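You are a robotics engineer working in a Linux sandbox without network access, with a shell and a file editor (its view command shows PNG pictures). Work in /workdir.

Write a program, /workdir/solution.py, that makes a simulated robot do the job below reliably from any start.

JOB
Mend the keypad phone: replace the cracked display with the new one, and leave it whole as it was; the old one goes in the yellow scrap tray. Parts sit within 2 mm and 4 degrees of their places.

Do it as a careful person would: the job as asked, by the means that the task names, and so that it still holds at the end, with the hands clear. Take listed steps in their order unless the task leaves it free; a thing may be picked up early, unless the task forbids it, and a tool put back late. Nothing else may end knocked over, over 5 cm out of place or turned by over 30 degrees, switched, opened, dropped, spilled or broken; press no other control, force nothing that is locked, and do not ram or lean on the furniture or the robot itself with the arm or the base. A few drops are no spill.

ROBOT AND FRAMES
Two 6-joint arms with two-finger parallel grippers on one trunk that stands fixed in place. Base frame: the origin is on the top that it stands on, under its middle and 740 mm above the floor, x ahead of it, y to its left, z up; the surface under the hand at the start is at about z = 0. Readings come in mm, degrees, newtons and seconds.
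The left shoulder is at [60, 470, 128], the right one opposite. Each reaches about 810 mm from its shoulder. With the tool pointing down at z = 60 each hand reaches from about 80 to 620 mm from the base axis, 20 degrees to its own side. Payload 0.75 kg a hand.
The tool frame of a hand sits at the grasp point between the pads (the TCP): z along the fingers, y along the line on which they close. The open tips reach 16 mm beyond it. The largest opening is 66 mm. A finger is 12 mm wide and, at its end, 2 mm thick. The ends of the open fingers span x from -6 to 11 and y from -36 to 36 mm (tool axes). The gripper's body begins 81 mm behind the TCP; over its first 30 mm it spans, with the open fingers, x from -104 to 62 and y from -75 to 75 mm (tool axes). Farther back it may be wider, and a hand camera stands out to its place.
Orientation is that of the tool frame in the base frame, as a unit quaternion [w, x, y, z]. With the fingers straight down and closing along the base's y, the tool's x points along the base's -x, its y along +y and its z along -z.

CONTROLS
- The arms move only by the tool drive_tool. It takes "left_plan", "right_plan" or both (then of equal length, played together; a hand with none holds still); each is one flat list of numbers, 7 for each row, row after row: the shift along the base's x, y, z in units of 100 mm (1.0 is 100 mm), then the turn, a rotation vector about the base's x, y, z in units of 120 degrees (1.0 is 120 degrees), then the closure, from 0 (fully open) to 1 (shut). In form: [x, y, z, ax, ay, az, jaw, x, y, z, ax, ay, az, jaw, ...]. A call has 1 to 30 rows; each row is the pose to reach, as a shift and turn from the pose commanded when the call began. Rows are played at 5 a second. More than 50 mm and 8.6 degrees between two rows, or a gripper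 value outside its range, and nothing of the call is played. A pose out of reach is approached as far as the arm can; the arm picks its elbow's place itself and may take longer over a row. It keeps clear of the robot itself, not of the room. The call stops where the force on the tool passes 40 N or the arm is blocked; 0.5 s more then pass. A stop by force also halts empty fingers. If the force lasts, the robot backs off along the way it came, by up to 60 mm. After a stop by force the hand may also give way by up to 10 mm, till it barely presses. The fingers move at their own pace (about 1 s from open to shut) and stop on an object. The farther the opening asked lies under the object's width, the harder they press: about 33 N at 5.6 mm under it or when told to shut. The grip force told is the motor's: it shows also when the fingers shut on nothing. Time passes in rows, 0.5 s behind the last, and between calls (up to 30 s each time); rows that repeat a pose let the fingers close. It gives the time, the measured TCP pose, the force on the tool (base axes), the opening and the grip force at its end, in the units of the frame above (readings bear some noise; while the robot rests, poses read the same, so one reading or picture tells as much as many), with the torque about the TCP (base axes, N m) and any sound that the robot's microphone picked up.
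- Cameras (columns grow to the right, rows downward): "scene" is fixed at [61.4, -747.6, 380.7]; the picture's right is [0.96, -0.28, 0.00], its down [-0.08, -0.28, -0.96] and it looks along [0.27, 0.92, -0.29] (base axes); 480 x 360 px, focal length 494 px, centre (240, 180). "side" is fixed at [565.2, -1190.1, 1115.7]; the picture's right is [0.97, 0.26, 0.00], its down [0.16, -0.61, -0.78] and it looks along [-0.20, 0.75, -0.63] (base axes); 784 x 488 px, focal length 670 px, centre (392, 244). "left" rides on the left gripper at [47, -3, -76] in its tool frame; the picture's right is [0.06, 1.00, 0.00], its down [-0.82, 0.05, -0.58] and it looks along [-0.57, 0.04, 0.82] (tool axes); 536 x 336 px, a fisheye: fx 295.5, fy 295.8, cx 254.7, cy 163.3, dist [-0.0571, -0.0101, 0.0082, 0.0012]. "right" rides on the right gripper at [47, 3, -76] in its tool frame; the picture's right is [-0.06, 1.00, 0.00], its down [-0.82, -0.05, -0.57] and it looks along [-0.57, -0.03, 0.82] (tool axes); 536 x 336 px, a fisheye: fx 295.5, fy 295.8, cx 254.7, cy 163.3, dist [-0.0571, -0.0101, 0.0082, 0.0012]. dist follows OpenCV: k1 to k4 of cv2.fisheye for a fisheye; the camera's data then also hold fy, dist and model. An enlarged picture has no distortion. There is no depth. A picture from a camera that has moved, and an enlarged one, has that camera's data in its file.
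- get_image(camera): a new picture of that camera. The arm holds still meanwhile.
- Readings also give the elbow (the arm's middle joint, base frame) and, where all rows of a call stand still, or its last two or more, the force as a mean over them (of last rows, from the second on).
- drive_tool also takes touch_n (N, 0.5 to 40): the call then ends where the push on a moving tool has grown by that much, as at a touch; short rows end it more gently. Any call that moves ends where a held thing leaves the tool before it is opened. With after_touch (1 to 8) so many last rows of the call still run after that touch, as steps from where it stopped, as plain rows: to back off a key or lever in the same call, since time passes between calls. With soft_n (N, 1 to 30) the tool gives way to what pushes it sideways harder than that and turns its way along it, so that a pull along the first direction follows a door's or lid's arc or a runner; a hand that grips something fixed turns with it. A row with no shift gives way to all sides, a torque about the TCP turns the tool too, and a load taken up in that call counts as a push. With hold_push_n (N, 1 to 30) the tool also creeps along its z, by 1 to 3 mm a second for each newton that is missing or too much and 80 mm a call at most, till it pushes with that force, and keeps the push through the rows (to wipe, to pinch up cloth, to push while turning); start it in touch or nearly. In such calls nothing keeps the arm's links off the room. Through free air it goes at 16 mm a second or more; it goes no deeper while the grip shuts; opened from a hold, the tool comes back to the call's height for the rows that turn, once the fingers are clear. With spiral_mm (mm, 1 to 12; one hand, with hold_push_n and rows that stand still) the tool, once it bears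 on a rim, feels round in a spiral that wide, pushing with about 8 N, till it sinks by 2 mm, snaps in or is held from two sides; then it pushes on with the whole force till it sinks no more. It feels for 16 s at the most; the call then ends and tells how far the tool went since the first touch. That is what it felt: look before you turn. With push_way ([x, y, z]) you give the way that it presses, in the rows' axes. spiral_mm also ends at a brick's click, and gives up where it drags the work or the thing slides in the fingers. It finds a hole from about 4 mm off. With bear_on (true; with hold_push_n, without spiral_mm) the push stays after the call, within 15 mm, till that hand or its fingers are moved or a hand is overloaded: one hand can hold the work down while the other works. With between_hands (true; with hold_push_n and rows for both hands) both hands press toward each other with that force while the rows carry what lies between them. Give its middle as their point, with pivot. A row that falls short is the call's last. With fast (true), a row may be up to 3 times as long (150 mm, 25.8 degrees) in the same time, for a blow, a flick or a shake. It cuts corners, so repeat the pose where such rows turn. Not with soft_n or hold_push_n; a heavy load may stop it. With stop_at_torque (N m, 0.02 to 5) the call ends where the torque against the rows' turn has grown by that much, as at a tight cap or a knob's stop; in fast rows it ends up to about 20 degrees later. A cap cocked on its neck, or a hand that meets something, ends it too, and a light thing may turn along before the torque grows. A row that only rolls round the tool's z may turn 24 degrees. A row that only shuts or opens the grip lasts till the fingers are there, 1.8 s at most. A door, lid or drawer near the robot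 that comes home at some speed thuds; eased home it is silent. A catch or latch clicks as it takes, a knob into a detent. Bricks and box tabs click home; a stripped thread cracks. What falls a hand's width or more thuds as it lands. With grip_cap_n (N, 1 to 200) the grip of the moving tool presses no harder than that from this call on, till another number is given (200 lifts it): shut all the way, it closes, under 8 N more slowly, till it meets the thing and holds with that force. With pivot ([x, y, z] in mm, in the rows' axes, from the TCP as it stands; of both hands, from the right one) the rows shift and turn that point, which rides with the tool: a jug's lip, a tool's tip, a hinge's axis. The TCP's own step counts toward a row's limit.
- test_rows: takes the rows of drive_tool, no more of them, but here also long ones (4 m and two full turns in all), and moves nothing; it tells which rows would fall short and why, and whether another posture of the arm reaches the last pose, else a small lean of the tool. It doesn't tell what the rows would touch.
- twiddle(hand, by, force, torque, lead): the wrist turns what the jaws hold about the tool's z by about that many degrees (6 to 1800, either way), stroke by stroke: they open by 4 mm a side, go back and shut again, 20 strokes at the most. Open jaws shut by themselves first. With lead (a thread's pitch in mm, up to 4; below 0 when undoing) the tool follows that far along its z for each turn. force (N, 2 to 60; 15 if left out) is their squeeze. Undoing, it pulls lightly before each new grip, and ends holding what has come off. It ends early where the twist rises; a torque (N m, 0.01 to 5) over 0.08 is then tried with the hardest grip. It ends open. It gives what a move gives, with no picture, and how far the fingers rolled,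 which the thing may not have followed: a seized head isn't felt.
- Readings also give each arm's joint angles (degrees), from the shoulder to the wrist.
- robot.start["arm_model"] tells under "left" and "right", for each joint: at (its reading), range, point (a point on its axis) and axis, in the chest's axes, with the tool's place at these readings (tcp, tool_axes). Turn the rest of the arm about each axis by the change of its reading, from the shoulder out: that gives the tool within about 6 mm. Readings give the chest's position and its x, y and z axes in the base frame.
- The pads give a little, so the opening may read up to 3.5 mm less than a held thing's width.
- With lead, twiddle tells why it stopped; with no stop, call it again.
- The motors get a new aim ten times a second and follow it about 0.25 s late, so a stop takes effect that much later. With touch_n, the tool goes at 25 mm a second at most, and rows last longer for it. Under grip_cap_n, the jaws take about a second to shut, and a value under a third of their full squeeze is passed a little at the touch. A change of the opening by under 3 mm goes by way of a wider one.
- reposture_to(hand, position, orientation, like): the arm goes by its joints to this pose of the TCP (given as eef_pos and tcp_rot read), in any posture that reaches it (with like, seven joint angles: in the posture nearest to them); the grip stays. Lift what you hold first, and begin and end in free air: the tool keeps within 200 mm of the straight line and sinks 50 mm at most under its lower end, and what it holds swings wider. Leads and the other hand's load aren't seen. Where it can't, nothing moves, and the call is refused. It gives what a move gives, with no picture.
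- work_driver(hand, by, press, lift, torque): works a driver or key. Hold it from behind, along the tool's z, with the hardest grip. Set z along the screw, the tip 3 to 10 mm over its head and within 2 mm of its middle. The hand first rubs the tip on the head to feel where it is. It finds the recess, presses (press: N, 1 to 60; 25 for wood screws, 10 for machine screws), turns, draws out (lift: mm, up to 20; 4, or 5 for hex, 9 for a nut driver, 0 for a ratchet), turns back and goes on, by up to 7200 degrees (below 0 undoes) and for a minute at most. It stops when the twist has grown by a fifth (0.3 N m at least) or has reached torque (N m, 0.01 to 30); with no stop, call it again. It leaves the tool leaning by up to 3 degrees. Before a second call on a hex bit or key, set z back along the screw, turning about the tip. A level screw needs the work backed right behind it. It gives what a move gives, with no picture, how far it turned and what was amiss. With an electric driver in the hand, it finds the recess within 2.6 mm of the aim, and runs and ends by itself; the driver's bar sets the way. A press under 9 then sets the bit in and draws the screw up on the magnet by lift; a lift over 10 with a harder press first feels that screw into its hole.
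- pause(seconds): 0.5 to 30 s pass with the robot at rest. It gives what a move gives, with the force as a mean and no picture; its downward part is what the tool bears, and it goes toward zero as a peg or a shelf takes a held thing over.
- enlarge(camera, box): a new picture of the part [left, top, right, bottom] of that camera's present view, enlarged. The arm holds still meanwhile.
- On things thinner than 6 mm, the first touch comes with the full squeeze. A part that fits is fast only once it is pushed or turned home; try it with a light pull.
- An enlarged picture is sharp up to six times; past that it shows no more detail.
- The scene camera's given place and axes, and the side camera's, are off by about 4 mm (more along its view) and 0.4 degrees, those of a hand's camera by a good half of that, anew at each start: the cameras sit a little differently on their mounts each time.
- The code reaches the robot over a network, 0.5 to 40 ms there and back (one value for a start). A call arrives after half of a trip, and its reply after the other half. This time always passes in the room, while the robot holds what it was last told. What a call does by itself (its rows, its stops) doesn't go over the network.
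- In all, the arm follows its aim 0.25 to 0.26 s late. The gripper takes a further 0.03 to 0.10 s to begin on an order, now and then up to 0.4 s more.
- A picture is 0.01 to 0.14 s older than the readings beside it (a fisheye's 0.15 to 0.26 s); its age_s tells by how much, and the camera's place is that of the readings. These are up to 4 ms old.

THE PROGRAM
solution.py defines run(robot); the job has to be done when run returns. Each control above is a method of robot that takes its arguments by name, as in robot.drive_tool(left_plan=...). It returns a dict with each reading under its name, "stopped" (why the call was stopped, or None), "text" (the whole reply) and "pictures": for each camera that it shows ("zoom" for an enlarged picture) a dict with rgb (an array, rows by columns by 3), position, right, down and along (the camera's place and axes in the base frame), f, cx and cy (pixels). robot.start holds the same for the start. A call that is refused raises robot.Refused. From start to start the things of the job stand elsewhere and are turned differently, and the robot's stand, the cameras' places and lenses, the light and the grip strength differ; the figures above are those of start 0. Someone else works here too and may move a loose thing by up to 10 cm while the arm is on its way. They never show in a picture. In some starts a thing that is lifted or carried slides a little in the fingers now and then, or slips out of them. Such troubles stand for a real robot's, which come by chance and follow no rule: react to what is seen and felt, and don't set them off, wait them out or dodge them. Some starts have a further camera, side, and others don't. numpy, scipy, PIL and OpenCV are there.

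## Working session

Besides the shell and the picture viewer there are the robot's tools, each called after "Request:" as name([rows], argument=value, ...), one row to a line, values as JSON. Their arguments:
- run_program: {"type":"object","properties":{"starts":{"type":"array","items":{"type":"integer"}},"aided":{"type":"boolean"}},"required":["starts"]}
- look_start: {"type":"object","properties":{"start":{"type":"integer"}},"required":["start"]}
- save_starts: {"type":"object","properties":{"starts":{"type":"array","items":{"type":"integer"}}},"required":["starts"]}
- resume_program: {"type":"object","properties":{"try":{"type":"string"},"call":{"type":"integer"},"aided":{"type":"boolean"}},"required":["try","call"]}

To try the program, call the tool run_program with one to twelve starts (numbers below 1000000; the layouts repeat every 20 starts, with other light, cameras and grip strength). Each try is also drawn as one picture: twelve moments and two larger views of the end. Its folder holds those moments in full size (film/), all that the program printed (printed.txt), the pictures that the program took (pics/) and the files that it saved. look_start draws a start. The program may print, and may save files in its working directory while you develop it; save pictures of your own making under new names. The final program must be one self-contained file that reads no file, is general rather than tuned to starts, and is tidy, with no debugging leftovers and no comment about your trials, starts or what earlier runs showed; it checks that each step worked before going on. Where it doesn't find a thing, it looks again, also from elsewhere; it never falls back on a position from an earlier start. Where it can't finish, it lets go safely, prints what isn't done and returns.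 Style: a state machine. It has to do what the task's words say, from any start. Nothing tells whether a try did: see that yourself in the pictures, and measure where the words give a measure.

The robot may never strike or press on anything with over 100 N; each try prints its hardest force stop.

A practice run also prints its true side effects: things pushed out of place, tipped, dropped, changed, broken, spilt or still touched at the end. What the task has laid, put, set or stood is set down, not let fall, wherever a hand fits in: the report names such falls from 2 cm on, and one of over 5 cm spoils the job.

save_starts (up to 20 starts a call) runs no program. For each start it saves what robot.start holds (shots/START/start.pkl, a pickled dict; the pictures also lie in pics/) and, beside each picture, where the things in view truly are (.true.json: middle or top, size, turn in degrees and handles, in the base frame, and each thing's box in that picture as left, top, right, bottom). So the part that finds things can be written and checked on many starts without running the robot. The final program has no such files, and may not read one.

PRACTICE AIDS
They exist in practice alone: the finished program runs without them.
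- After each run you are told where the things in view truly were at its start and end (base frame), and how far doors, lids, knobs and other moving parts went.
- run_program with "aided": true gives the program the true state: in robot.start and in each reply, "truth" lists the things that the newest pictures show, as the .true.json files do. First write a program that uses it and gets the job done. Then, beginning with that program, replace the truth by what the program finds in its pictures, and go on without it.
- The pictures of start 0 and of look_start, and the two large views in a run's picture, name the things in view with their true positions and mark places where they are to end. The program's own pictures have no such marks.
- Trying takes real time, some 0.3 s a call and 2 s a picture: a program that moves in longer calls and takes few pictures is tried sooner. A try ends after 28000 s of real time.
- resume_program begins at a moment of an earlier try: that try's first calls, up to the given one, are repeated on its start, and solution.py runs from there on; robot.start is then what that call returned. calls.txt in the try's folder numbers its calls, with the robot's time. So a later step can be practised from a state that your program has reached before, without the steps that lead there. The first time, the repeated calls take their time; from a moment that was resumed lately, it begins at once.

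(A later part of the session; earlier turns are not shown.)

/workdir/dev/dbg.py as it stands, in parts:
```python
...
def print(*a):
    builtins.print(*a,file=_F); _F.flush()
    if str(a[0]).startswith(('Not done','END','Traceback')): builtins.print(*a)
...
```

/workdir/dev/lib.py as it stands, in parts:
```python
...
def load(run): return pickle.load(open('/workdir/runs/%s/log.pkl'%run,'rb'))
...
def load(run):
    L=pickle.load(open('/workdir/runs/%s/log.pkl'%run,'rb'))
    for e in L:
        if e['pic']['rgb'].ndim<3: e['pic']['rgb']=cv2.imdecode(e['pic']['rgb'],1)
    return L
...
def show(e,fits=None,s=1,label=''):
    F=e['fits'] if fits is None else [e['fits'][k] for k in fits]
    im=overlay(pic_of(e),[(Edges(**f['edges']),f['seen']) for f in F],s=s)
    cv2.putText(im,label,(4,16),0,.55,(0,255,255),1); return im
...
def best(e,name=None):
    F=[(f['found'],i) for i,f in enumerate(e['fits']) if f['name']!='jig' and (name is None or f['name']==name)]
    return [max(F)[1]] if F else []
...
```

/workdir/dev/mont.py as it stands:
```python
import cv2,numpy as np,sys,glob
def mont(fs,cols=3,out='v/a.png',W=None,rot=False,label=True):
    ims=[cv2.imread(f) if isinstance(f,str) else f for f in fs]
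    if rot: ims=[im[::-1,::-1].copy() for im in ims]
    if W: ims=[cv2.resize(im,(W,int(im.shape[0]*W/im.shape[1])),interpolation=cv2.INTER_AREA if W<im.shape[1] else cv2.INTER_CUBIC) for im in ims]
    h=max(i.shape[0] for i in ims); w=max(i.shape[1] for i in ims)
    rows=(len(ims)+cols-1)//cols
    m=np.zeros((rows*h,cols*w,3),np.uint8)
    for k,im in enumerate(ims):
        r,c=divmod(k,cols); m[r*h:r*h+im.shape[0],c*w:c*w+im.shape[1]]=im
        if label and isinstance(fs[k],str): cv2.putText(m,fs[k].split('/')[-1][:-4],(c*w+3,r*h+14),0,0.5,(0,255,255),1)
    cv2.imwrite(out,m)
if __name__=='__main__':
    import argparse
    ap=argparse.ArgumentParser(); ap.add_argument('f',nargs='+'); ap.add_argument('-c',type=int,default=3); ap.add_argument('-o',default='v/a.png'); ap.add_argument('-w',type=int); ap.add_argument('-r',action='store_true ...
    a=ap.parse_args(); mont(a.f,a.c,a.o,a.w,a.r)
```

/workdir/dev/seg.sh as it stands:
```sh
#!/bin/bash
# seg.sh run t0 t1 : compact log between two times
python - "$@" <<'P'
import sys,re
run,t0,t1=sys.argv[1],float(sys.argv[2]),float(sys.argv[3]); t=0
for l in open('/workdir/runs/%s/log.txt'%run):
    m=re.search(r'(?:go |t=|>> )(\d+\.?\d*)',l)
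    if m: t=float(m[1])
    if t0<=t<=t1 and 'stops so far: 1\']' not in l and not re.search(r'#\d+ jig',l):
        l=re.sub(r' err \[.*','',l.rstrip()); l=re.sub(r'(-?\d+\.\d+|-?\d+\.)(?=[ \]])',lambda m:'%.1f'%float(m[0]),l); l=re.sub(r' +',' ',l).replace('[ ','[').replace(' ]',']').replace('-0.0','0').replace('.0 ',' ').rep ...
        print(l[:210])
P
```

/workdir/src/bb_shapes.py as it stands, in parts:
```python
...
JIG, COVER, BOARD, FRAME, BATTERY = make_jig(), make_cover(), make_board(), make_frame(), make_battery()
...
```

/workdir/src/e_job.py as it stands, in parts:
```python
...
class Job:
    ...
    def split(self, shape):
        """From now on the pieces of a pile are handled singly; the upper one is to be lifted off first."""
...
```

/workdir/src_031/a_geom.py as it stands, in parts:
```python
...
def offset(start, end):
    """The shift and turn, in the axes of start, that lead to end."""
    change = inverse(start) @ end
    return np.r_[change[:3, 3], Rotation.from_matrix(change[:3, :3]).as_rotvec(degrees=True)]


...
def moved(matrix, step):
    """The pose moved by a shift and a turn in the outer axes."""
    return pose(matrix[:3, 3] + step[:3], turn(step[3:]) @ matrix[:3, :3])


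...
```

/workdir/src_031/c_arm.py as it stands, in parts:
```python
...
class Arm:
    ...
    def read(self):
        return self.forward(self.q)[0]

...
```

```bash
cd /workdir && dev/seg.sh 032_start14 100 150 | grep -v 'n0 \|\* n' ; dev/seg.sh 032_start14 275 335 | grep -v '\* n' | head -50; dev/seg.sh 031_start13 88 112 | grep -v 'n0 \|\* n'
```

```text
 go 101.4 [-45 135 190] miss [1.2 0.7 -1.1 -0.1 0.2 0.1] F [-0.4 -0.4 -1.7] w 65.9
FIND_PART board with frame and battery aside t=101
 go 105.1 [0 32 65.6] miss [-0.1 0.5 0.3 0.1 0.1 0.1] F [-2.2 3.6 0.3] w 65.9
 #14 board wit n287 s1 at [0 -0.4 25.5 -0.3 -0.3 0]
 whole board wit True
 T: new display [-30, 190, 14] y0 t0; circuit board [0, 0, 29] y0 t0; block battery [0, -19, 31] y0 t0; battery frame [0, -17, 30] y0 t0; battery cover [-105, 68, 7] y90 t0; scrap tray [105, 215, 12] y0 t0
PICK board with frame and battery aside t=105
 go 109.3 [0 -12.4 58] miss [0.6 0.1 -0.2 0 0.1 -0.1] F [-2.1 4.3 -0.5] w 55.1
 go 111.3 [0 -12.4 36.7] miss [0.8 -1.3 1.1 -0.1 -0.1 0.1] F [0.9 -0.8 1.3] w 55.1
 #15 board wit n203 s0.9 at [0 0 26 -0.3 0 0]
 go 113.7 [0 -12 24.7] miss [1.1 -0.8 1.9 -0.1 -0.1 -0.2] F [-0.8 -0.4 0.6] w 55.1
 go 115.7 [1.2 -12.7 37.2] miss [0.4 0 0.2 0.1 -0.1 0] F [-0.2 0.9 -2.2] w 55.1
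 #16 board wit n204 s0.9 at [0 0 25.9 -0.3 0 0]
 go 118.1 [0 -12 23.5] miss [0.7 -0.5 1.5 -0.2 -0.1 0.2] F [0 -0.9 0.8] w 55.1
 T: new display [-30, 190, 14] y0 t0; circuit board [0, 0, 29] y0 t0; block battery [0, -19, 31] y0 t0; battery frame [0, -17, 30] y0 t0; battery cover [-105, 68, 7] y90 t0; scrap tray [105, 215, 12] y0 t0
Setback: the fingers did not close on the board with frame and battery
RECOVER board with frame and battery aside t=120
 go 121.4 [-0.1 -11.8 16.9] miss [-0.1 -0.3 3.3 -0.2 0 0] F [0.1 0.7 7.3] w 47.0
 go 123.2 [-0.1 -11.9 12.9] miss [-0.1 -0.4 7 -0.2 0 0] F [-0.9 1.4 11.3] w 47.0
 go 128.7 [-0.1 -12.4 58] miss [0.2 -1.1 -1.8 0.2 0.1 -0.1] F [0.3 -1.3 -1.4] w 55.1
PLAN board with frame and battery aside t=129
FIND_GOAL board with frame and battery aside t=129
 go 133.4 [-45 135 190] miss [0.8 -0.2 -0.7 0.1 -0.1 -0.3] F [0.3 -3.7 1.3] w 65.9
FIND_PART board with frame and battery aside t=133
 go 137.2 [0 32 65.5] miss [0.4 0.6 0.2 0.3 -0.1 0.3] F [-2 4 -0.8] w 65.9
 #18 board wit n293 s1 at [0 -0.3 25.5 -0.2 -0.3 0]
 whole board wit True
 T: new display [-30, 190, 14] y0 t0; circuit board [0, 0, 29] y0 t0; block battery [0, -20, 31] y0 t0; battery frame [0, -17, 30] y0 t0; battery cover [-105, 68, 7] y90 t0; scrap tray [105, 215, 12] y0 t0
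PICK board with frame and battery aside t=137
 go 141.4 [0 -12.3 58] miss [1.2 -0.6 -0.1 0 0 0] F [-2 5.3 -0.2] w 55.1
 go 143.4 [0 -12.3 36.7] miss [0.5 -0.7 0.8 -0.2 -0.1 0.3] F [1 -1.1 1.2] w 55.1
 #19 board wit n202 s0.9 at [0 0 26 -0.3 0 0]
 go 145.9 [0 -12 24.7] miss [0.8 -0.4 1.4 -0.1 -0.3 0] F [-0.3 -1.6 2.1] w 55.1
 >> 149.7 ['heard: pop']
 go 149.7 [-0.2 -12.5 39] miss [0.1 -0.1 -1.5 0.1 0 0] F [-0.2 0.7 -1.7] w 40.0
 #20 board wit n197 s0.9 at [-0.1 -0.2 38.4 -0.2 0.2 0]
 whole board wit True
 T: new display [-30, 190, 14] y0 t0; circuit board [0, 0, 42] y0 t0; block battery [0, -20, 44] y0 t0; battery frame [0, -18, 42] y0 t0; battery cover [-105, 68, 7] y90 t0; scrap tray [105, 215, 12] y0 t0
LAY board with frame and battery aside t=150
 go 275.5 [-105.4 -50.1 -3.2] miss [0.2 -1.5 5.2 -0.8 -0.1 0.1] F [-0.6 2.9 4.8] w 32.9
 go 280.8 [-104.8 -52.5 27.1] miss [-0.3 -0.5 -0.2 -0.1 0.1 0] F [0.3 -0.7 -2.1] w 42.9
CHECK battery aside t=281
 go 284.9 [-104.9 -53.3 58] miss [-0.4 0.4 -1.4 0 0 0] F [-0.3 -0.4 -2.8] w 65.9
 go 286.7 [-113 -52.1 58] miss [0.8 -0.1 0.4 -0.3 0.1 0.2] F [-0.6 3.6 -0.5] w 65.9
 #41 battery n106 s0.9 at [-104.5 -51.4 0 -0.5 -1.3 90.3]
 T: new display [-30, 190, 14] y0 t0; circuit board [-105, 1, 3] y90 t0; block battery [-105, -52, 3] y90 t0; battery frame [106, -3, 2] y90 t0; battery cover [-105, 68, 7] y90 t0; cracked display [0, 26, 24] y
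PLAN battery aside t=287
 go 291.3 [60.5 -2.1 100] miss [-0.1 -1.8 -0.1 -0.3 -0.1 -0.2] F [-3.8 7 -1.5] w 65.9
 #42 battery f n147 s0.9 at [105 -3 -2.7 2.7 1.2 90.5]
 #42 battery f n0 s0 at [105.3 -3 -2.6 -1.8 3.4 -89.4]
 #42 battery f n0 s0 at [107.1 -2.8 -9.2 -38.6 -31.7 84.4]
 #42 battery f n0 s0 at [106.3 -2.3 -8.6 32.4 -32.2 -85.6]
 #42 battery f n154 s0.9 at [106 -3 -2.3 -1.4 -2.3 90.4]
 #42 battery f n0 s0 at [105.3 -3 -2.6 -1.7 3.4 -89.5]
 #42 battery f n155 s0.9 at [106.1 -3 -2.3 -1.3 -2.3 90.4]
 #42 battery f n0 s0 at [105.3 -3 -2.7 -1.6 3.6 -89.4]
 #42 battery f n0 s0 at [107 -2.8 -9 -38.8 -31.8 84.4]
 #42 battery f n0 s0 at [106.1 -3 -8 29 -36.1 -85.3]
 #42 battery f n147 s0.9 at [105 -3 -2.7 2.7 1.2 90.5]
 #42 battery f n0 s0 at [105.3 -3 -2.6 -1.8 3.4 -89.4]
 go 300.5 [92.1 -3.1 58] miss [0.8 -1 1.1 -0.4 0.1 0] F [-3.8 7.1 -0.5] w 65.9
 #43 battery f n157 s1 at [105.5 -3.5 -1.6 -1.2 -1.9 90.3]
 T: new display [-30, 190, 14] y0 t0; battery frame [106, -3, 2] y90 t0; battery cover [-105, 68, 7] y90 t0; scrap tray [105, 215, 12] y0 t0
PLAN battery aside t=300
 go 306.6 [-104.5 35.8 100] miss [-0.1 0.1 0.5 -0.2 0 0.1] F [1 -5.6 -0.4] w 65.9
 #44 circuit b n257 s1 at [-105.8 0.1 -1.1 0.9 -1.2 90.1]
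 #44 circuit b n0 s0 at [-105.6 0.2 -0.9 0.8 1.9 -90.2]
 #44 circuit b n257 s1 at [-105.8 0.1 -1.1 0.9 -1.2 90.1]
 #44 circuit b n0 s0 at [-105.6 0.2 -0.9 0.8 1.9 -90.2]
 #44 circuit b n256 s1 at [-105.8 0.1 -1.1 0.9 -1.2 90.1]
 #44 circuit b n0 s0 at [-105.6 0.2 -0.9 0.8 1.9 -90.2]
 #44 circuit b n257 s1 at [-105.8 0.1 -1.1 0.9 -1.2 90.1]
 #44 circuit b n0 s0 at [-105.6 0.2 -0.9 0.8 1.9 -90.2]
 #44 circuit b n256 s1 at [-105.8 0.1 -1.1 0.9 -1.2 90.1]
 #44 circuit b n0 s0 at [-105.6 0.2 -0.9 0.8 1.9 -90.2]
 #44 circuit b n257 s1 at [-105.8 0.1 -1.1 0.9 -1.2 90.1]
 #44 circuit b n0 s0 at [-105.6 0.2 -0.9 0.8 1.9 -90.2]
 go 320.8 [-137.8 0.1 58] miss [0 1.3 0.7 -0.2 0 -0.1] F [0.8 5.5 -1.2] w 65.9
 #45 circuit b n241 s0.9 at [-105 0.7 -1.7 -0.1 -0.5 89.8]
 T: new display [-30, 190, 14] y0 t0; circuit board [-105, 1, 3] y90 t0; block battery [-105, -52, 3] y90 t0; battery frame [106, -3, 2] y90 t0; battery cover [-105, 68, 7] y90 t0; cracked display [0, 26, 24] y
PLAN battery aside t=321
FIND_GOAL cracked display scrap t=321
 go 326 [-138 1 100] miss [0.3 0.5 -1.6 0.1 0 -0.1] F [0.1 0.5 -2.2] w 65.9
 go 332 [22 311.3 190] miss [0 -1.7 -0.3 -0.3 -0.2 0.2] F [2 -1.7 0.6] w 65.9
 #46 scrap tra n75 s0.6 at [105.6 209 -4.6 -0.7 5 -179.5]
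 #46 scrap tra n75 s0.6 at [105.6 209 -4.6 3.2 0.5 0.4]
 #46 scrap tra n65 s0.5 at [104.9 208.6 -1.3 1.2 -1.2 179.7]
 #46 scrap tra n65 s0.5 at [104.9 208.6 -1.3 0.8 0.7 -0.3]
 #46 scrap tra n75 s0.6 at [105.6 209 -4.6 3.2 0.4 0.4]
 go 90.7 [0 32 65.6] miss [0.6 1 -0.7 0.3 0.1 0] F [-2.4 4.8 0.2] w 65.8
 #13 board wit n295 s1 at [0 -0.5 25.4 -0.3 0 0]
 whole board wit True
 T: new display [-29, 191, 14] y-4 t0; circuit board [0, 0, 29] y0 t0; block battery [0, -19, 31] y0 t0; battery frame [0, -17, 30] y0 t0; battery cover [-105, 68, 7] y90 t0; scrap tray [105, 215, 12] y0 t0
PICK board with frame and battery aside t=91
 go 94.8 [0 -12.5 58] miss [-0.3 0.6 -1 0 0.1 -0.3] F [-1.6 6.6 -0.6] w 54.8
 go 96.7 [0 -12.5 36.6] miss [-0.1 -0.1 0.9 -0.3 -0.1 -0.1] F [0.7 -0.9 2] w 54.8
 #14 board wit n221 s1 at [0 -0.1 26 -0.1 -0.1 0]
 go 99 [0 -12.1 24.7] miss [-0.2 0.7 -1.2 -0.1 0.1 0.1] F [0.4 -0.9 1.1] w 54.8
 T: new display [-29, 191, 14] y-4 t0; circuit board [0, 0, 29] y0 t0; block battery [0, -19, 31] y0 t0; battery frame [0, -17, 30] y0 t0; battery cover [-105, 68, 7] y90 t0; scrap tray [105, 215, 12] y0 t0
Setback: the fingers did not close on the board with frame and battery
RECOVER board with frame and battery aside t=101
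 go 102.4 [-0.2 -9.4 17.6] miss [0.1 -0.4 2.8 -0.2 0 0] F [0.8 -0.8 7.3] w 46.8
 go 104.1 [-0.2 -9.3 13.6] miss [0.2 -0.5 6.8 -0.2 0 0] F [0.7 -0.7 11.9] w 46.8
 go 109.5 [-1 -9.1 58] miss [-0.1 0.4 -1.9 0.1 0 0] F [0.2 0.4 -1] w 54.8
PLAN board with frame and battery aside t=110
FIND_GOAL board with frame and battery aside t=110
```

```bash
cd /workdir && grep -n "battery f.* n\|battery frame does\|^CHECK battery frame\|T:" runs/032_start19/log.txt | grep -v '\* n' | awk -F: '$1>560' | cut -c1-330 | head -50
```

```text
562:      #81 battery f n95 s0.58 at [-5.54 29.13  9.57  7.93 -8.79  1.05]
564:      #81 battery f n0 s0.00 at [ -4.95  29.22  11.93   0.45 -39.24 175.5 ]
566:      #81 battery f n111 s0.68 at [-4.7  14.97  4.94 19.49  1.43 -0.31]
568:      #81 battery f n0 s0.00 at [-2.63 46.13 43.91 20.48 -0.96  0.41]
570:      #81 battery f n88 s0.54 at [  -2.62   43.51   42.26    0.49   36.64 -176.04]
572:      #81 battery f n112 s0.68 at [  -6.09   16.61  -13.48   11.68  -54.75 -165.8 ]
574:      #81 battery f n42 s0.78 at [ -5.3   15.09 -15.21 -27.69   1.5    0.16]
577:      #82 battery f n91 s0.55 at [  -6.93   14.88  -21.35    2.53  -60.14 -166.47]
579:      #82 battery f n110 s0.67 at [  -6.15   21.64  -10.93    4.26  -47.93 -170.49]
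580:      T: new display [0, 26, 24] y0 t0; circuit board [0, 0, 29] y0 t0; block battery [-105, -52, 3] y90 t0; battery frame [-6, -18, 30] y3 t1; battery cover [-104, 70, 7] y90 t0; scrap tray [105, 215, 12] y0 t0
586:      #83 battery f n114 s0.70 at [  -6.85   20.79  -10.75  -10.11  -50.27 -171.87]
588:      #83 battery f n107 s0.65 at [  -7.1    19.13  -13.84   -0.02  -47.9  -170.76]
589:      T: new display [0, 26, 24] y0 t0; circuit board [0, 0, 29] y0 t0; block battery [-105, -52, 3] y90 t0; battery frame [-6, -18, 30] y3 t1; battery cover [-104, 70, 7] y90 t0; scrap tray [105, 215, 12] y0 t0
596:      #84 battery f n4 s0.27 at [  -8.08   20.81  -10.88  -10.37  -50.2  -171.31]
598:      #84 battery f n0 s0.00 at [ 12.05   5.86 -13.75  13.12  56.58 167.64]
599:      T: new display [0, 26, 24] y0 t0; circuit board [0, 0, 29] y0 t0; block battery [-105, -52, 3] y90 t0; battery frame [-52, -23, 6] y-10 t10; battery cover [-104, 70, 7] y90 t0; scrap tray [105, 215, 12] y0 t0
600:Setback: the battery frame is no longer where it was
608:      #85 battery f n0 s0.00 at [  -7.19   17.62  -15.97  -14.48  -42.8  -174.08]
610:      #85 battery f n98 s0.60 at [  -8.35   24.81  -28.65  -13.15  -32.66 -176.19]
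614:      #86 battery f n65 s0.81 at [ -3.73  25.89  14.02 -19.62   4.93  -0.67]
616:      #86 battery f n0 s0.00 at [ -2.15  35.19  42.16  -1.   -25.22 177.83]
618:      #86 battery f n54 s0.77 at [  5.43  27.98  21.31 -19.3    0.97  -0.12]
620:      #86 battery f n71 s0.87 at [   1.42   31.54   29.62   11.06   26.18 -175.06]
622:      #86 battery f n119 s0.73 at [-51.36 -22.51   3.88   0.59 -10.92  -9.73]
624:      #86 battery f n0 s0.00 at [-53.12 -28.    -1.58 -12.29  -3.68 166.99]
626:      #86 battery f n0 s0.00 at [-13.4   34.73  48.25  42.9    4.72  -5.1 ]
628:      #86 battery f n0 s0.00 at [-11.55  47.27  59.75   8.4  -66.22 161.45]
630:      #86 battery f n91 s0.55 at [ 7.16 30.71  3.13 17.34  0.79  3.75]
632:      #86 battery f n85 s0.52 at [   7.32   31.13    4.03   -7.76   30.79 -172.16]
634:      #86 battery f n0 s0.00 at [-2.76 20.78 33.15 28.63  2.03 -1.45]
636:      #86 battery f n44 s0.96 at [ -3.77  29.13  -4.53   4.76 -80.61 157.56]
639:      #87 battery f n114 s0.70 at [-52.18 -23.75   0.42  -0.17 -10.11 -10.26]
641:      #87 battery f n117 s0.71 at [-52.18 -23.79   0.34  -0.24 -10.02 -10.25]
642:      T: new display [0, 26, 24] y0 t0; circuit board [0, 0, 29] y0 t0; block battery [-105, -52, 3] y90 t0; battery frame [-52, -23, 6] y-10 t10; battery cover [-104, 70, 7] y90 t0; scrap tray [105, 215, 12] y0 t0
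661:      T: new display [0, 26, 24] y0 t0; circuit board [0, 0, 29] y0 t0; block battery [-106, -51, 3] y91 t0; battery frame [-56, -17, 6] y-7 t9; battery cover [-104, 70, 7] y90 t0
676:      T: new display [0, 26, 24] y0 t0; circuit board [0, 0, 29] y0 t0; block battery [-106, -52, 17] y91 t1; battery frame [-56, -17, 6] y-7 t9; battery cover [-104, 70, 7] y90 t0
689:      T: new display [0, 26, 24] y0 t0; block battery [106, 9, 3] y90 t0; battery cover [-104, 70, 7] y90 t0; scrap tray [105, 215, 12] y0 t0
694:      #98 battery f n0 s0.00 at [-84.86  -0.58  -4.44   5.79   0.98 -12.23]
696:      #98 battery f n59 s0.36 at [-65.53 -20.46  -8.5   -5.33   1.85 -15.9 ]
699:      #99 battery f n109 s0.66 at [-54.98 -22.68  -6.78  -3.21  -7.95  -7.85]
701:      #99 battery f n0 s0.00 at [-54.47 -19.88  -0.41  -8.39  -1.73 170.61]
703:      #99 battery f n0 s0.00 at [-11.31  35.31  46.9    7.67  -6.42   1.26]
705:      #99 battery f n65 s0.58 at [ -12.3    37.96   50.8    19.63   36.11 -171.79]
707:      #99 battery f n124 s0.76 at [-54.58 -18.42   1.34   0.48  -9.21  -6.66]
709:      #99 battery f n0 s0.00 at [-54.75 -18.52   2.35 -14.69  -3.77 172.62]
711:      #99 battery f n0 s0.00 at [-13.44  40.71  28.05 -21.3   -9.89 -93.72]
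713:      #99 battery f n0 s0.00 at [-13.32  42.42  35.03 -20.38  -3.48  88.43]
715:      #99 battery f n0 s0.00 at [-34.    44.17  52.36  30.48   7.81 -77.44]
717:      #99 battery f n0 s0.00 at [-29.54  45.08  54.23  18.76 -19.54  89.07]
719:      #99 battery f n0 s0.00 at [-113.93   71.92   38.11   -0.     -0.63   90.1 ]
```

```bash
cd /workdir && cat > /tmp/r.py <<'E'
import glob,re,numpy as np
np.set_printoptions(precision=1,suppress=True,linewidth=200)
R={}
def nums(s): return np.array([float(x) for x in re.findall(r'-?\d+\.?\d*',s)])
for d in sorted(glob.glob('runs/02[5-9]_*')+glob.glob('runs/03*')):
    try: T=open(d+'/log.txt').read().split('\n')
    except: continue
    cur=None
    for l in T:
        m=re.match(r'([A-Z_]+) (.*) t=(\d+)',l)
        if m:
            if cur and m[1] in('LAY','FIT_IN') and len(G)>1:
                a,b=G[-2],G[-1]; lift=20 if 'cover' in cur else 14
                before=a[0]+a[1][:3]; after=b[0]-(0,0,lift)
                R.setdefault(cur,[]).append((d[5:],before[2],after-before,a[1][2],a[2]))
            cur=m[2] if m[1]=='PICK' else None; G=[]
        m=re.match(r'    go \S+ \[(.*?)\] miss \[(.*?)\] F \[(.*?)\]',l)
        if m and cur: G.append((nums(m[1]),nums(m[2]),nums(m[3])))
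for k,v in R.items():
    if len(v)>8:
        D=np.array([x[2] for x in v]); print(k,len(v),'z',np.percentile([x[1] for x in v],(0,50,100)),'dz',np.sort(D[:,2]),'dy sd',D[:,1].std().round(1))
print([(x[0],x[1].round(1),x[2][2].round(1),x[3]) for x in R['board with frame and battery aside'] if x[2][2]<-1])
E
python /tmp/r.py
```

```text
battery cover aside 61 z [20.8 27.7 40.8] dz [-2.6 -2.5 -2.5 -2.2 -2.  -1.9 -1.8 -1.8 -1.6 -1.6 -1.6 -1.6 -1.6 -1.4 -1.4 -1.4 -1.4 -1.3 -1.2 -1.2 -1.2 -1.1 -1.  -0.8 -0.8 -0.7 -0.6 -0.6 -0.6 -0.5 -0.5 -0.5 -0.4 -0.4 -0.3 -0.3 -0.3 -0.3 -0.3
 -0.3 -0.3 -0.3 -0.3 -0.3 -0.3 -0.3 -0.3 -0.2 -0.2 -0.2 -0.2 -0.1 -0.1 -0.1 -0.1 -0.1 -0.1 -0.1 -0.1  0.   0.4] dy sd 0.4
board with frame and battery aside 52 z [22.9 24.6 26.8] dz [-3.2 -3.1 -2.7 -2.4 -2.2 -2.  -1.7 -1.7 -1.7 -1.6 -1.3 -1.3 -1.2 -1.2 -1.1 -1.1 -1.1 -1.1 -1.  -1.  -1.  -1.  -1.  -1.  -0.9 -0.8 -0.7 -0.6 -0.5 -0.5 -0.5 -0.4 -0.4 -0.4 -0.3 -0.3 -0.3 -0.3 -0.2
 -0.2 -0.2 -0.2 -0.2 -0.2 -0.2 -0.1 -0.1 -0.1 -0.   0.   0.1  0.4] dy sd 0.5
cracked display scrap 65 z [-0.2 22.  22.7] dz [-1.1 -1.1 -1.1 -0.9 -0.8 -0.6 -0.5 -0.5 -0.5 -0.4 -0.4 -0.4 -0.3 -0.2 -0.2 -0.2 -0.1 -0.1 -0.1 -0.1 -0.1 -0.1 -0.1 -0.1 -0.1 -0.  -0.  -0.  -0.  -0.  -0.  -0.  -0.  -0.  -0.  -0.  -0.  -0.   0.
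  0.   0.   0.1  0.1  0.1  0.1  0.1  0.1  0.1  0.1  0.1  0.1  0.1  0.2  0.2  0.2  0.2  0.2  0.2  0.2  0.2  0.3  0.3  0.3  0.3  0.4] dy sd 0.4
new display home 59 z [-1.8 12.9 27.2] dz [-1.2 -1.1 -1.1 -0.9 -0.8 -0.8 -0.8 -0.6 -0.6 -0.5 -0.5 -0.5 -0.5 -0.5 -0.5 -0.5 -0.4 -0.4 -0.4 -0.4 -0.4 -0.4 -0.3 -0.3 -0.3 -0.3 -0.3 -0.3 -0.3 -0.3 -0.3 -0.2 -0.2 -0.2 -0.2 -0.2 -0.2 -0.2 -0.2
 -0.2 -0.2 -0.2 -0.1 -0.1 -0.1 -0.1 -0.1 -0.1 -0.1 -0.1 -0.1 -0.1 -0.1 -0.1 -0.1 -0.1 -0.1 -0.1  0.2] dy sd 0.5
board with frame and battery home 46 z [-0.6  0.1 28.9] dz [-1.2 -0.5 -0.4 -0.3 -0.3 -0.3 -0.3 -0.3 -0.3 -0.2 -0.2 -0.2 -0.2 -0.2 -0.2 -0.2 -0.2 -0.2 -0.2 -0.1 -0.1 -0.1 -0.1 -0.1 -0.1 -0.1 -0.  -0.  -0.  -0.   0.   0.   0.   0.   0.   0.   0.   0.1  0.1
  0.1  0.1  0.1  0.1  0.2  0.3  0.3] dy sd 1.5
battery cover home 50 z [-0.8  5.5 41. ] dz [-2.1 -2.1 -1.7 -1.3 -1.2 -1.2 -1.  -1.  -1.  -0.9 -0.8 -0.8 -0.8 -0.7 -0.6 -0.6 -0.6 -0.6 -0.6 -0.6 -0.5 -0.5 -0.5 -0.5 -0.5 -0.4 -0.4 -0.4 -0.4 -0.4 -0.4 -0.3 -0.3 -0.3 -0.3 -0.3 -0.3 -0.3 -0.3
 -0.2 -0.2 -0.1 -0.1 -0.1 -0.1 -0.1 -0.1 -0.  -0.  -0. ] dy sd 0.9
frame with battery aside 16 z [-0.6 12.6 29.4] dz [-1.6 -1.3 -1.1 -0.6 -0.6 -0.6 -0.3 -0.3 -0.2 -0.2 -0.2 -0.2 -0.1 -0.1 -0.1  0.1] dy sd 0.9
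circuit board home 13 z [-0.9  0.5 31.9] dz [-1.8 -1.5 -0.9 -0.5 -0.3 -0.3 -0.1 -0.1 -0.1 -0.   0.   0.1  0.1] dy sd 1.3
battery frame home 14 z [ 0.5 29.3 30.4] dz [-1.7 -1.  -0.8 -0.4 -0.3 -0.3 -0.2 -0.2 -0.2 -0.1  0.   0.   0.   0.3] dy sd 0.6
[('025_start34', np.float64(24.1), np.float64(-1.1), np.float64(-0.35)), ('025_start39', np.float64(24.5), np.float64(-2.0), np.float64(0.0)), ('025_start54', np.float64(24.5), np.float64(-1.1), np.float64(-0.11)), ('027_start45', np.float64(25.0), np.float64(-1.0), np.float64(1.38)), ('027_start50', np.float64(24.6), np.float64(-1.7), np.float64(-0.04)), ('027_start54', np.float64(25.9), np.float64(-3.1), np.float64(1.12)), ('028_start0', np.float64(24.4), np.float64(-2.2), np.float64(-0.41)), ('028_start48', np.float64(23.6), np.float64(-1.7), np.float64(1.08)), ('028_start8', np.float64(23.9), np.float64(-1.6), np.float64(-0.85)), ('029_start0', np.float64(25.8), np.float64(-3.2), np.float64(0.99)), ('029_start0', np.float64(26.0), np.float64(-1.2), np.float64(0.56)), ('029_start1', np.float64(24.1), np.float64(-1.1), np.float64(-0.51)), ('029_start48', np.float64(24.8), np.float64(-1.0), np.float64(0.3)), ('029_start7', np.float64(24.2), np.float64(-1.3), np.float64(-0.58)), ('030_start10', np.float64(26.1), np.float64(-1.3), np.float64(1.35)), ('030_start4', np.float64(24.8), np.float64(-1.2), np.float64(0.12)), ('030_start5', np.float64(24.8), np.float64(-1.0), np.float64(0.26)), ('030_start6', np.float64(24.8), np.float64(-1.1), np.float64(0.17)), ('030_start6', np.float64(26.8), np.float64(-2.7), np.float64(1.15)), ('031_start13', np.float64(24.8), np.float64(-2.4), np.float64(0.17)), ('031_start15', np.float64(25.2), np.float64(-1.7), np.float64(-0.06)), ('032_start14', np.float64(26.1), np.float64(-1.0), np.float64(1.42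))]
```

```bash
cd /workdir && dev/seg.sh 032_start14 332 353 | grep -v 'n0 ' | tail -n +14 | head -40; cat > /tmp/r.py <<'E'
exec(open('dev/lib.py').read())
L=load('032_start14')
ims=[show(L[i],best(L[i]),1,'#%d'%i) for i in (46,47,43)]
L=load('032_start19')
for i,e in enumerate(L):
    if e['state']=='check' and any(f['name']=='battery frame' for f in e['fits']):
        f=e['fits'][best(e,'battery frame')[0]]
        print(i,f['found'],round(f['share'],2),offset(e['places']['jig']@FRAME.seat,moved(e['read'],e['error'])@e['mount']@f['seen']))
        if len(ims)<6: ims.append(show(e,best(e,'battery frame'),1,'#%d'%i))
mont(ims,3,W=520)
E
python /tmp/r.py
```

```text
 #46 scrap tra* n84 s0.7 at [120.2 223.8 -0.7 0.4 0.2 -89.8]
 #46 scrap tra n85 s0.7 at [120.3 223.7 -1.1 0.5 0.4 -89.7]
 #46 scrap tra* n84 s0.7 at [120.2 223.8 -0.7 0.2 -0.4 90.2]
 #46 scrap tra n86 s0.7 at [120.3 223.7 -1.1 0.4 -0.5 90.3]
 go 336.2 [119 270.7 58] miss [-2.6 0.3 0.4 0.1 -0.1 0.1] F [-2.7 1.2 0.6] w 65.9
 #47 scrap tra n43 s0.4 at [118.8 223.5 -0.5 0.1 -0.5 90]
 #47 scrap tra* n53 s0.5 at [118.9 229.3 -0.3 0.3 0.3 90]
 #47 scrap tra n55 s0.5 at [118.9 229.3 -0.4 0.6 0.5 89.9]
Setback: the scrap tray could not be measured
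RECOVER cracked display scrap t=336
PLAN cracked display scrap t=336
FIND_GOAL cracked display scrap t=336
 go 344 [75.3 223.5 100] miss [-0.9 0.4 -0.2 -0.2 0.1 -0.2] F [0.3 0.3 -2] w 65.9
 #48 scrap tra* n117 s0.9 at [103.9 215.7 -1.3 0.7 -0.4 179.9]
 #48 scrap tra n112 s0.8 at [104.3 215.8 -1.7 -1.5 0.9 -179.8]
 #48 scrap tra* n117 s0.9 at [103.9 215.7 -1.3 0.2 0.4 -0.1]
 #48 scrap tra n112 s0.8 at [104.3 215.8 -1.6 0.6 1 0.2]
 #48 scrap tra* n117 s0.9 at [103.9 215.7 -1.3 0.7 -0.4 179.9]
 #48 scrap tra n114 s0.9 at [104.2 215.8 -1.6 -1.4 0.9 -179.8]
 #48 scrap tra* n117 s0.9 at [103.9 215.7 -1.3 0.2 0.4 -0.1]
 #48 scrap tra n114 s0.9 at [104.2 215.8 -1.6 0.6 0.9 0.2]
 #48 scrap tra* n75 s0.6 at [103.9 231.2 -1.1 0.2 0.6 -0.1]
 #48 scrap tra n80 s0.6 at [106.5 230.2 -4.3 0.4 1.6 0]
 #48 scrap tra* n75 s0.6 at [103.9 231.2 -1.1 0.9 -0.3 179.8]
 #48 scrap tra n81 s0.6 at [106.5 230.3 -4.3 2.5 -0.6 180]
 #48 scrap tra* n72 s0.6 at [106.4 233 -3.9 0.3 1.4 0]
 #48 scrap tra n80 s0.6 at [106.6 230.1 -4.6 0.3 1.7 -0.1]
 #48 scrap tra* n71 s0.6 at [106.4 233 -3.9 2.2 -0.5 180]
 #48 scrap tra n81 s0.6 at [106.6 230.2 -4.5 2.6 -0.5 179.9]
 go 349.2 [103 262.8 58] miss [0.4 -0.3 1.3 0 -0.3 0] F [0.2 -0.4 0.5] w 65.9
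 #49 scrap tra n130 s1 at [103.6 214.6 -1.1 0.2 0.5 0]
FIND_PART cracked display scrap t=349
PICK cracked display scrap t=353
74 110 0.67 [ 0.67 -0.09  2.88 -6.75 -0.71  0.6 ]
123 151 0.92 [-102.92   26.19  -27.97   -1.66   -2.46   89.66]
130 122 0.74 [ 0.29 -0.32  0.23 -2.98  0.46  0.01]
136 114 0.7 [-1.29  2.18  8.21 -0.55  0.28 -0.33]
148 112 0.81 [ 0.33  0.02  0.54 -2.78 -0.38  0.19]
154 123 0.84 [ 0.38 -0.2  -0.26 -3.28  1.09 -0.19]
160 109 0.75 [ 0.2   0.06  2.59 -6.97  0.79 -0.85]
168 114 0.7 [ 0.35 -0.06 -0.29 -3.46 -0.1   0.25]
175 106 0.83 [ 0.24 -0.22 -0.11 -2.83 -0.26  0.17]
186 111 0.8 [-0.69  1.38  5.98 -3.33  0.6  -0.37]
```

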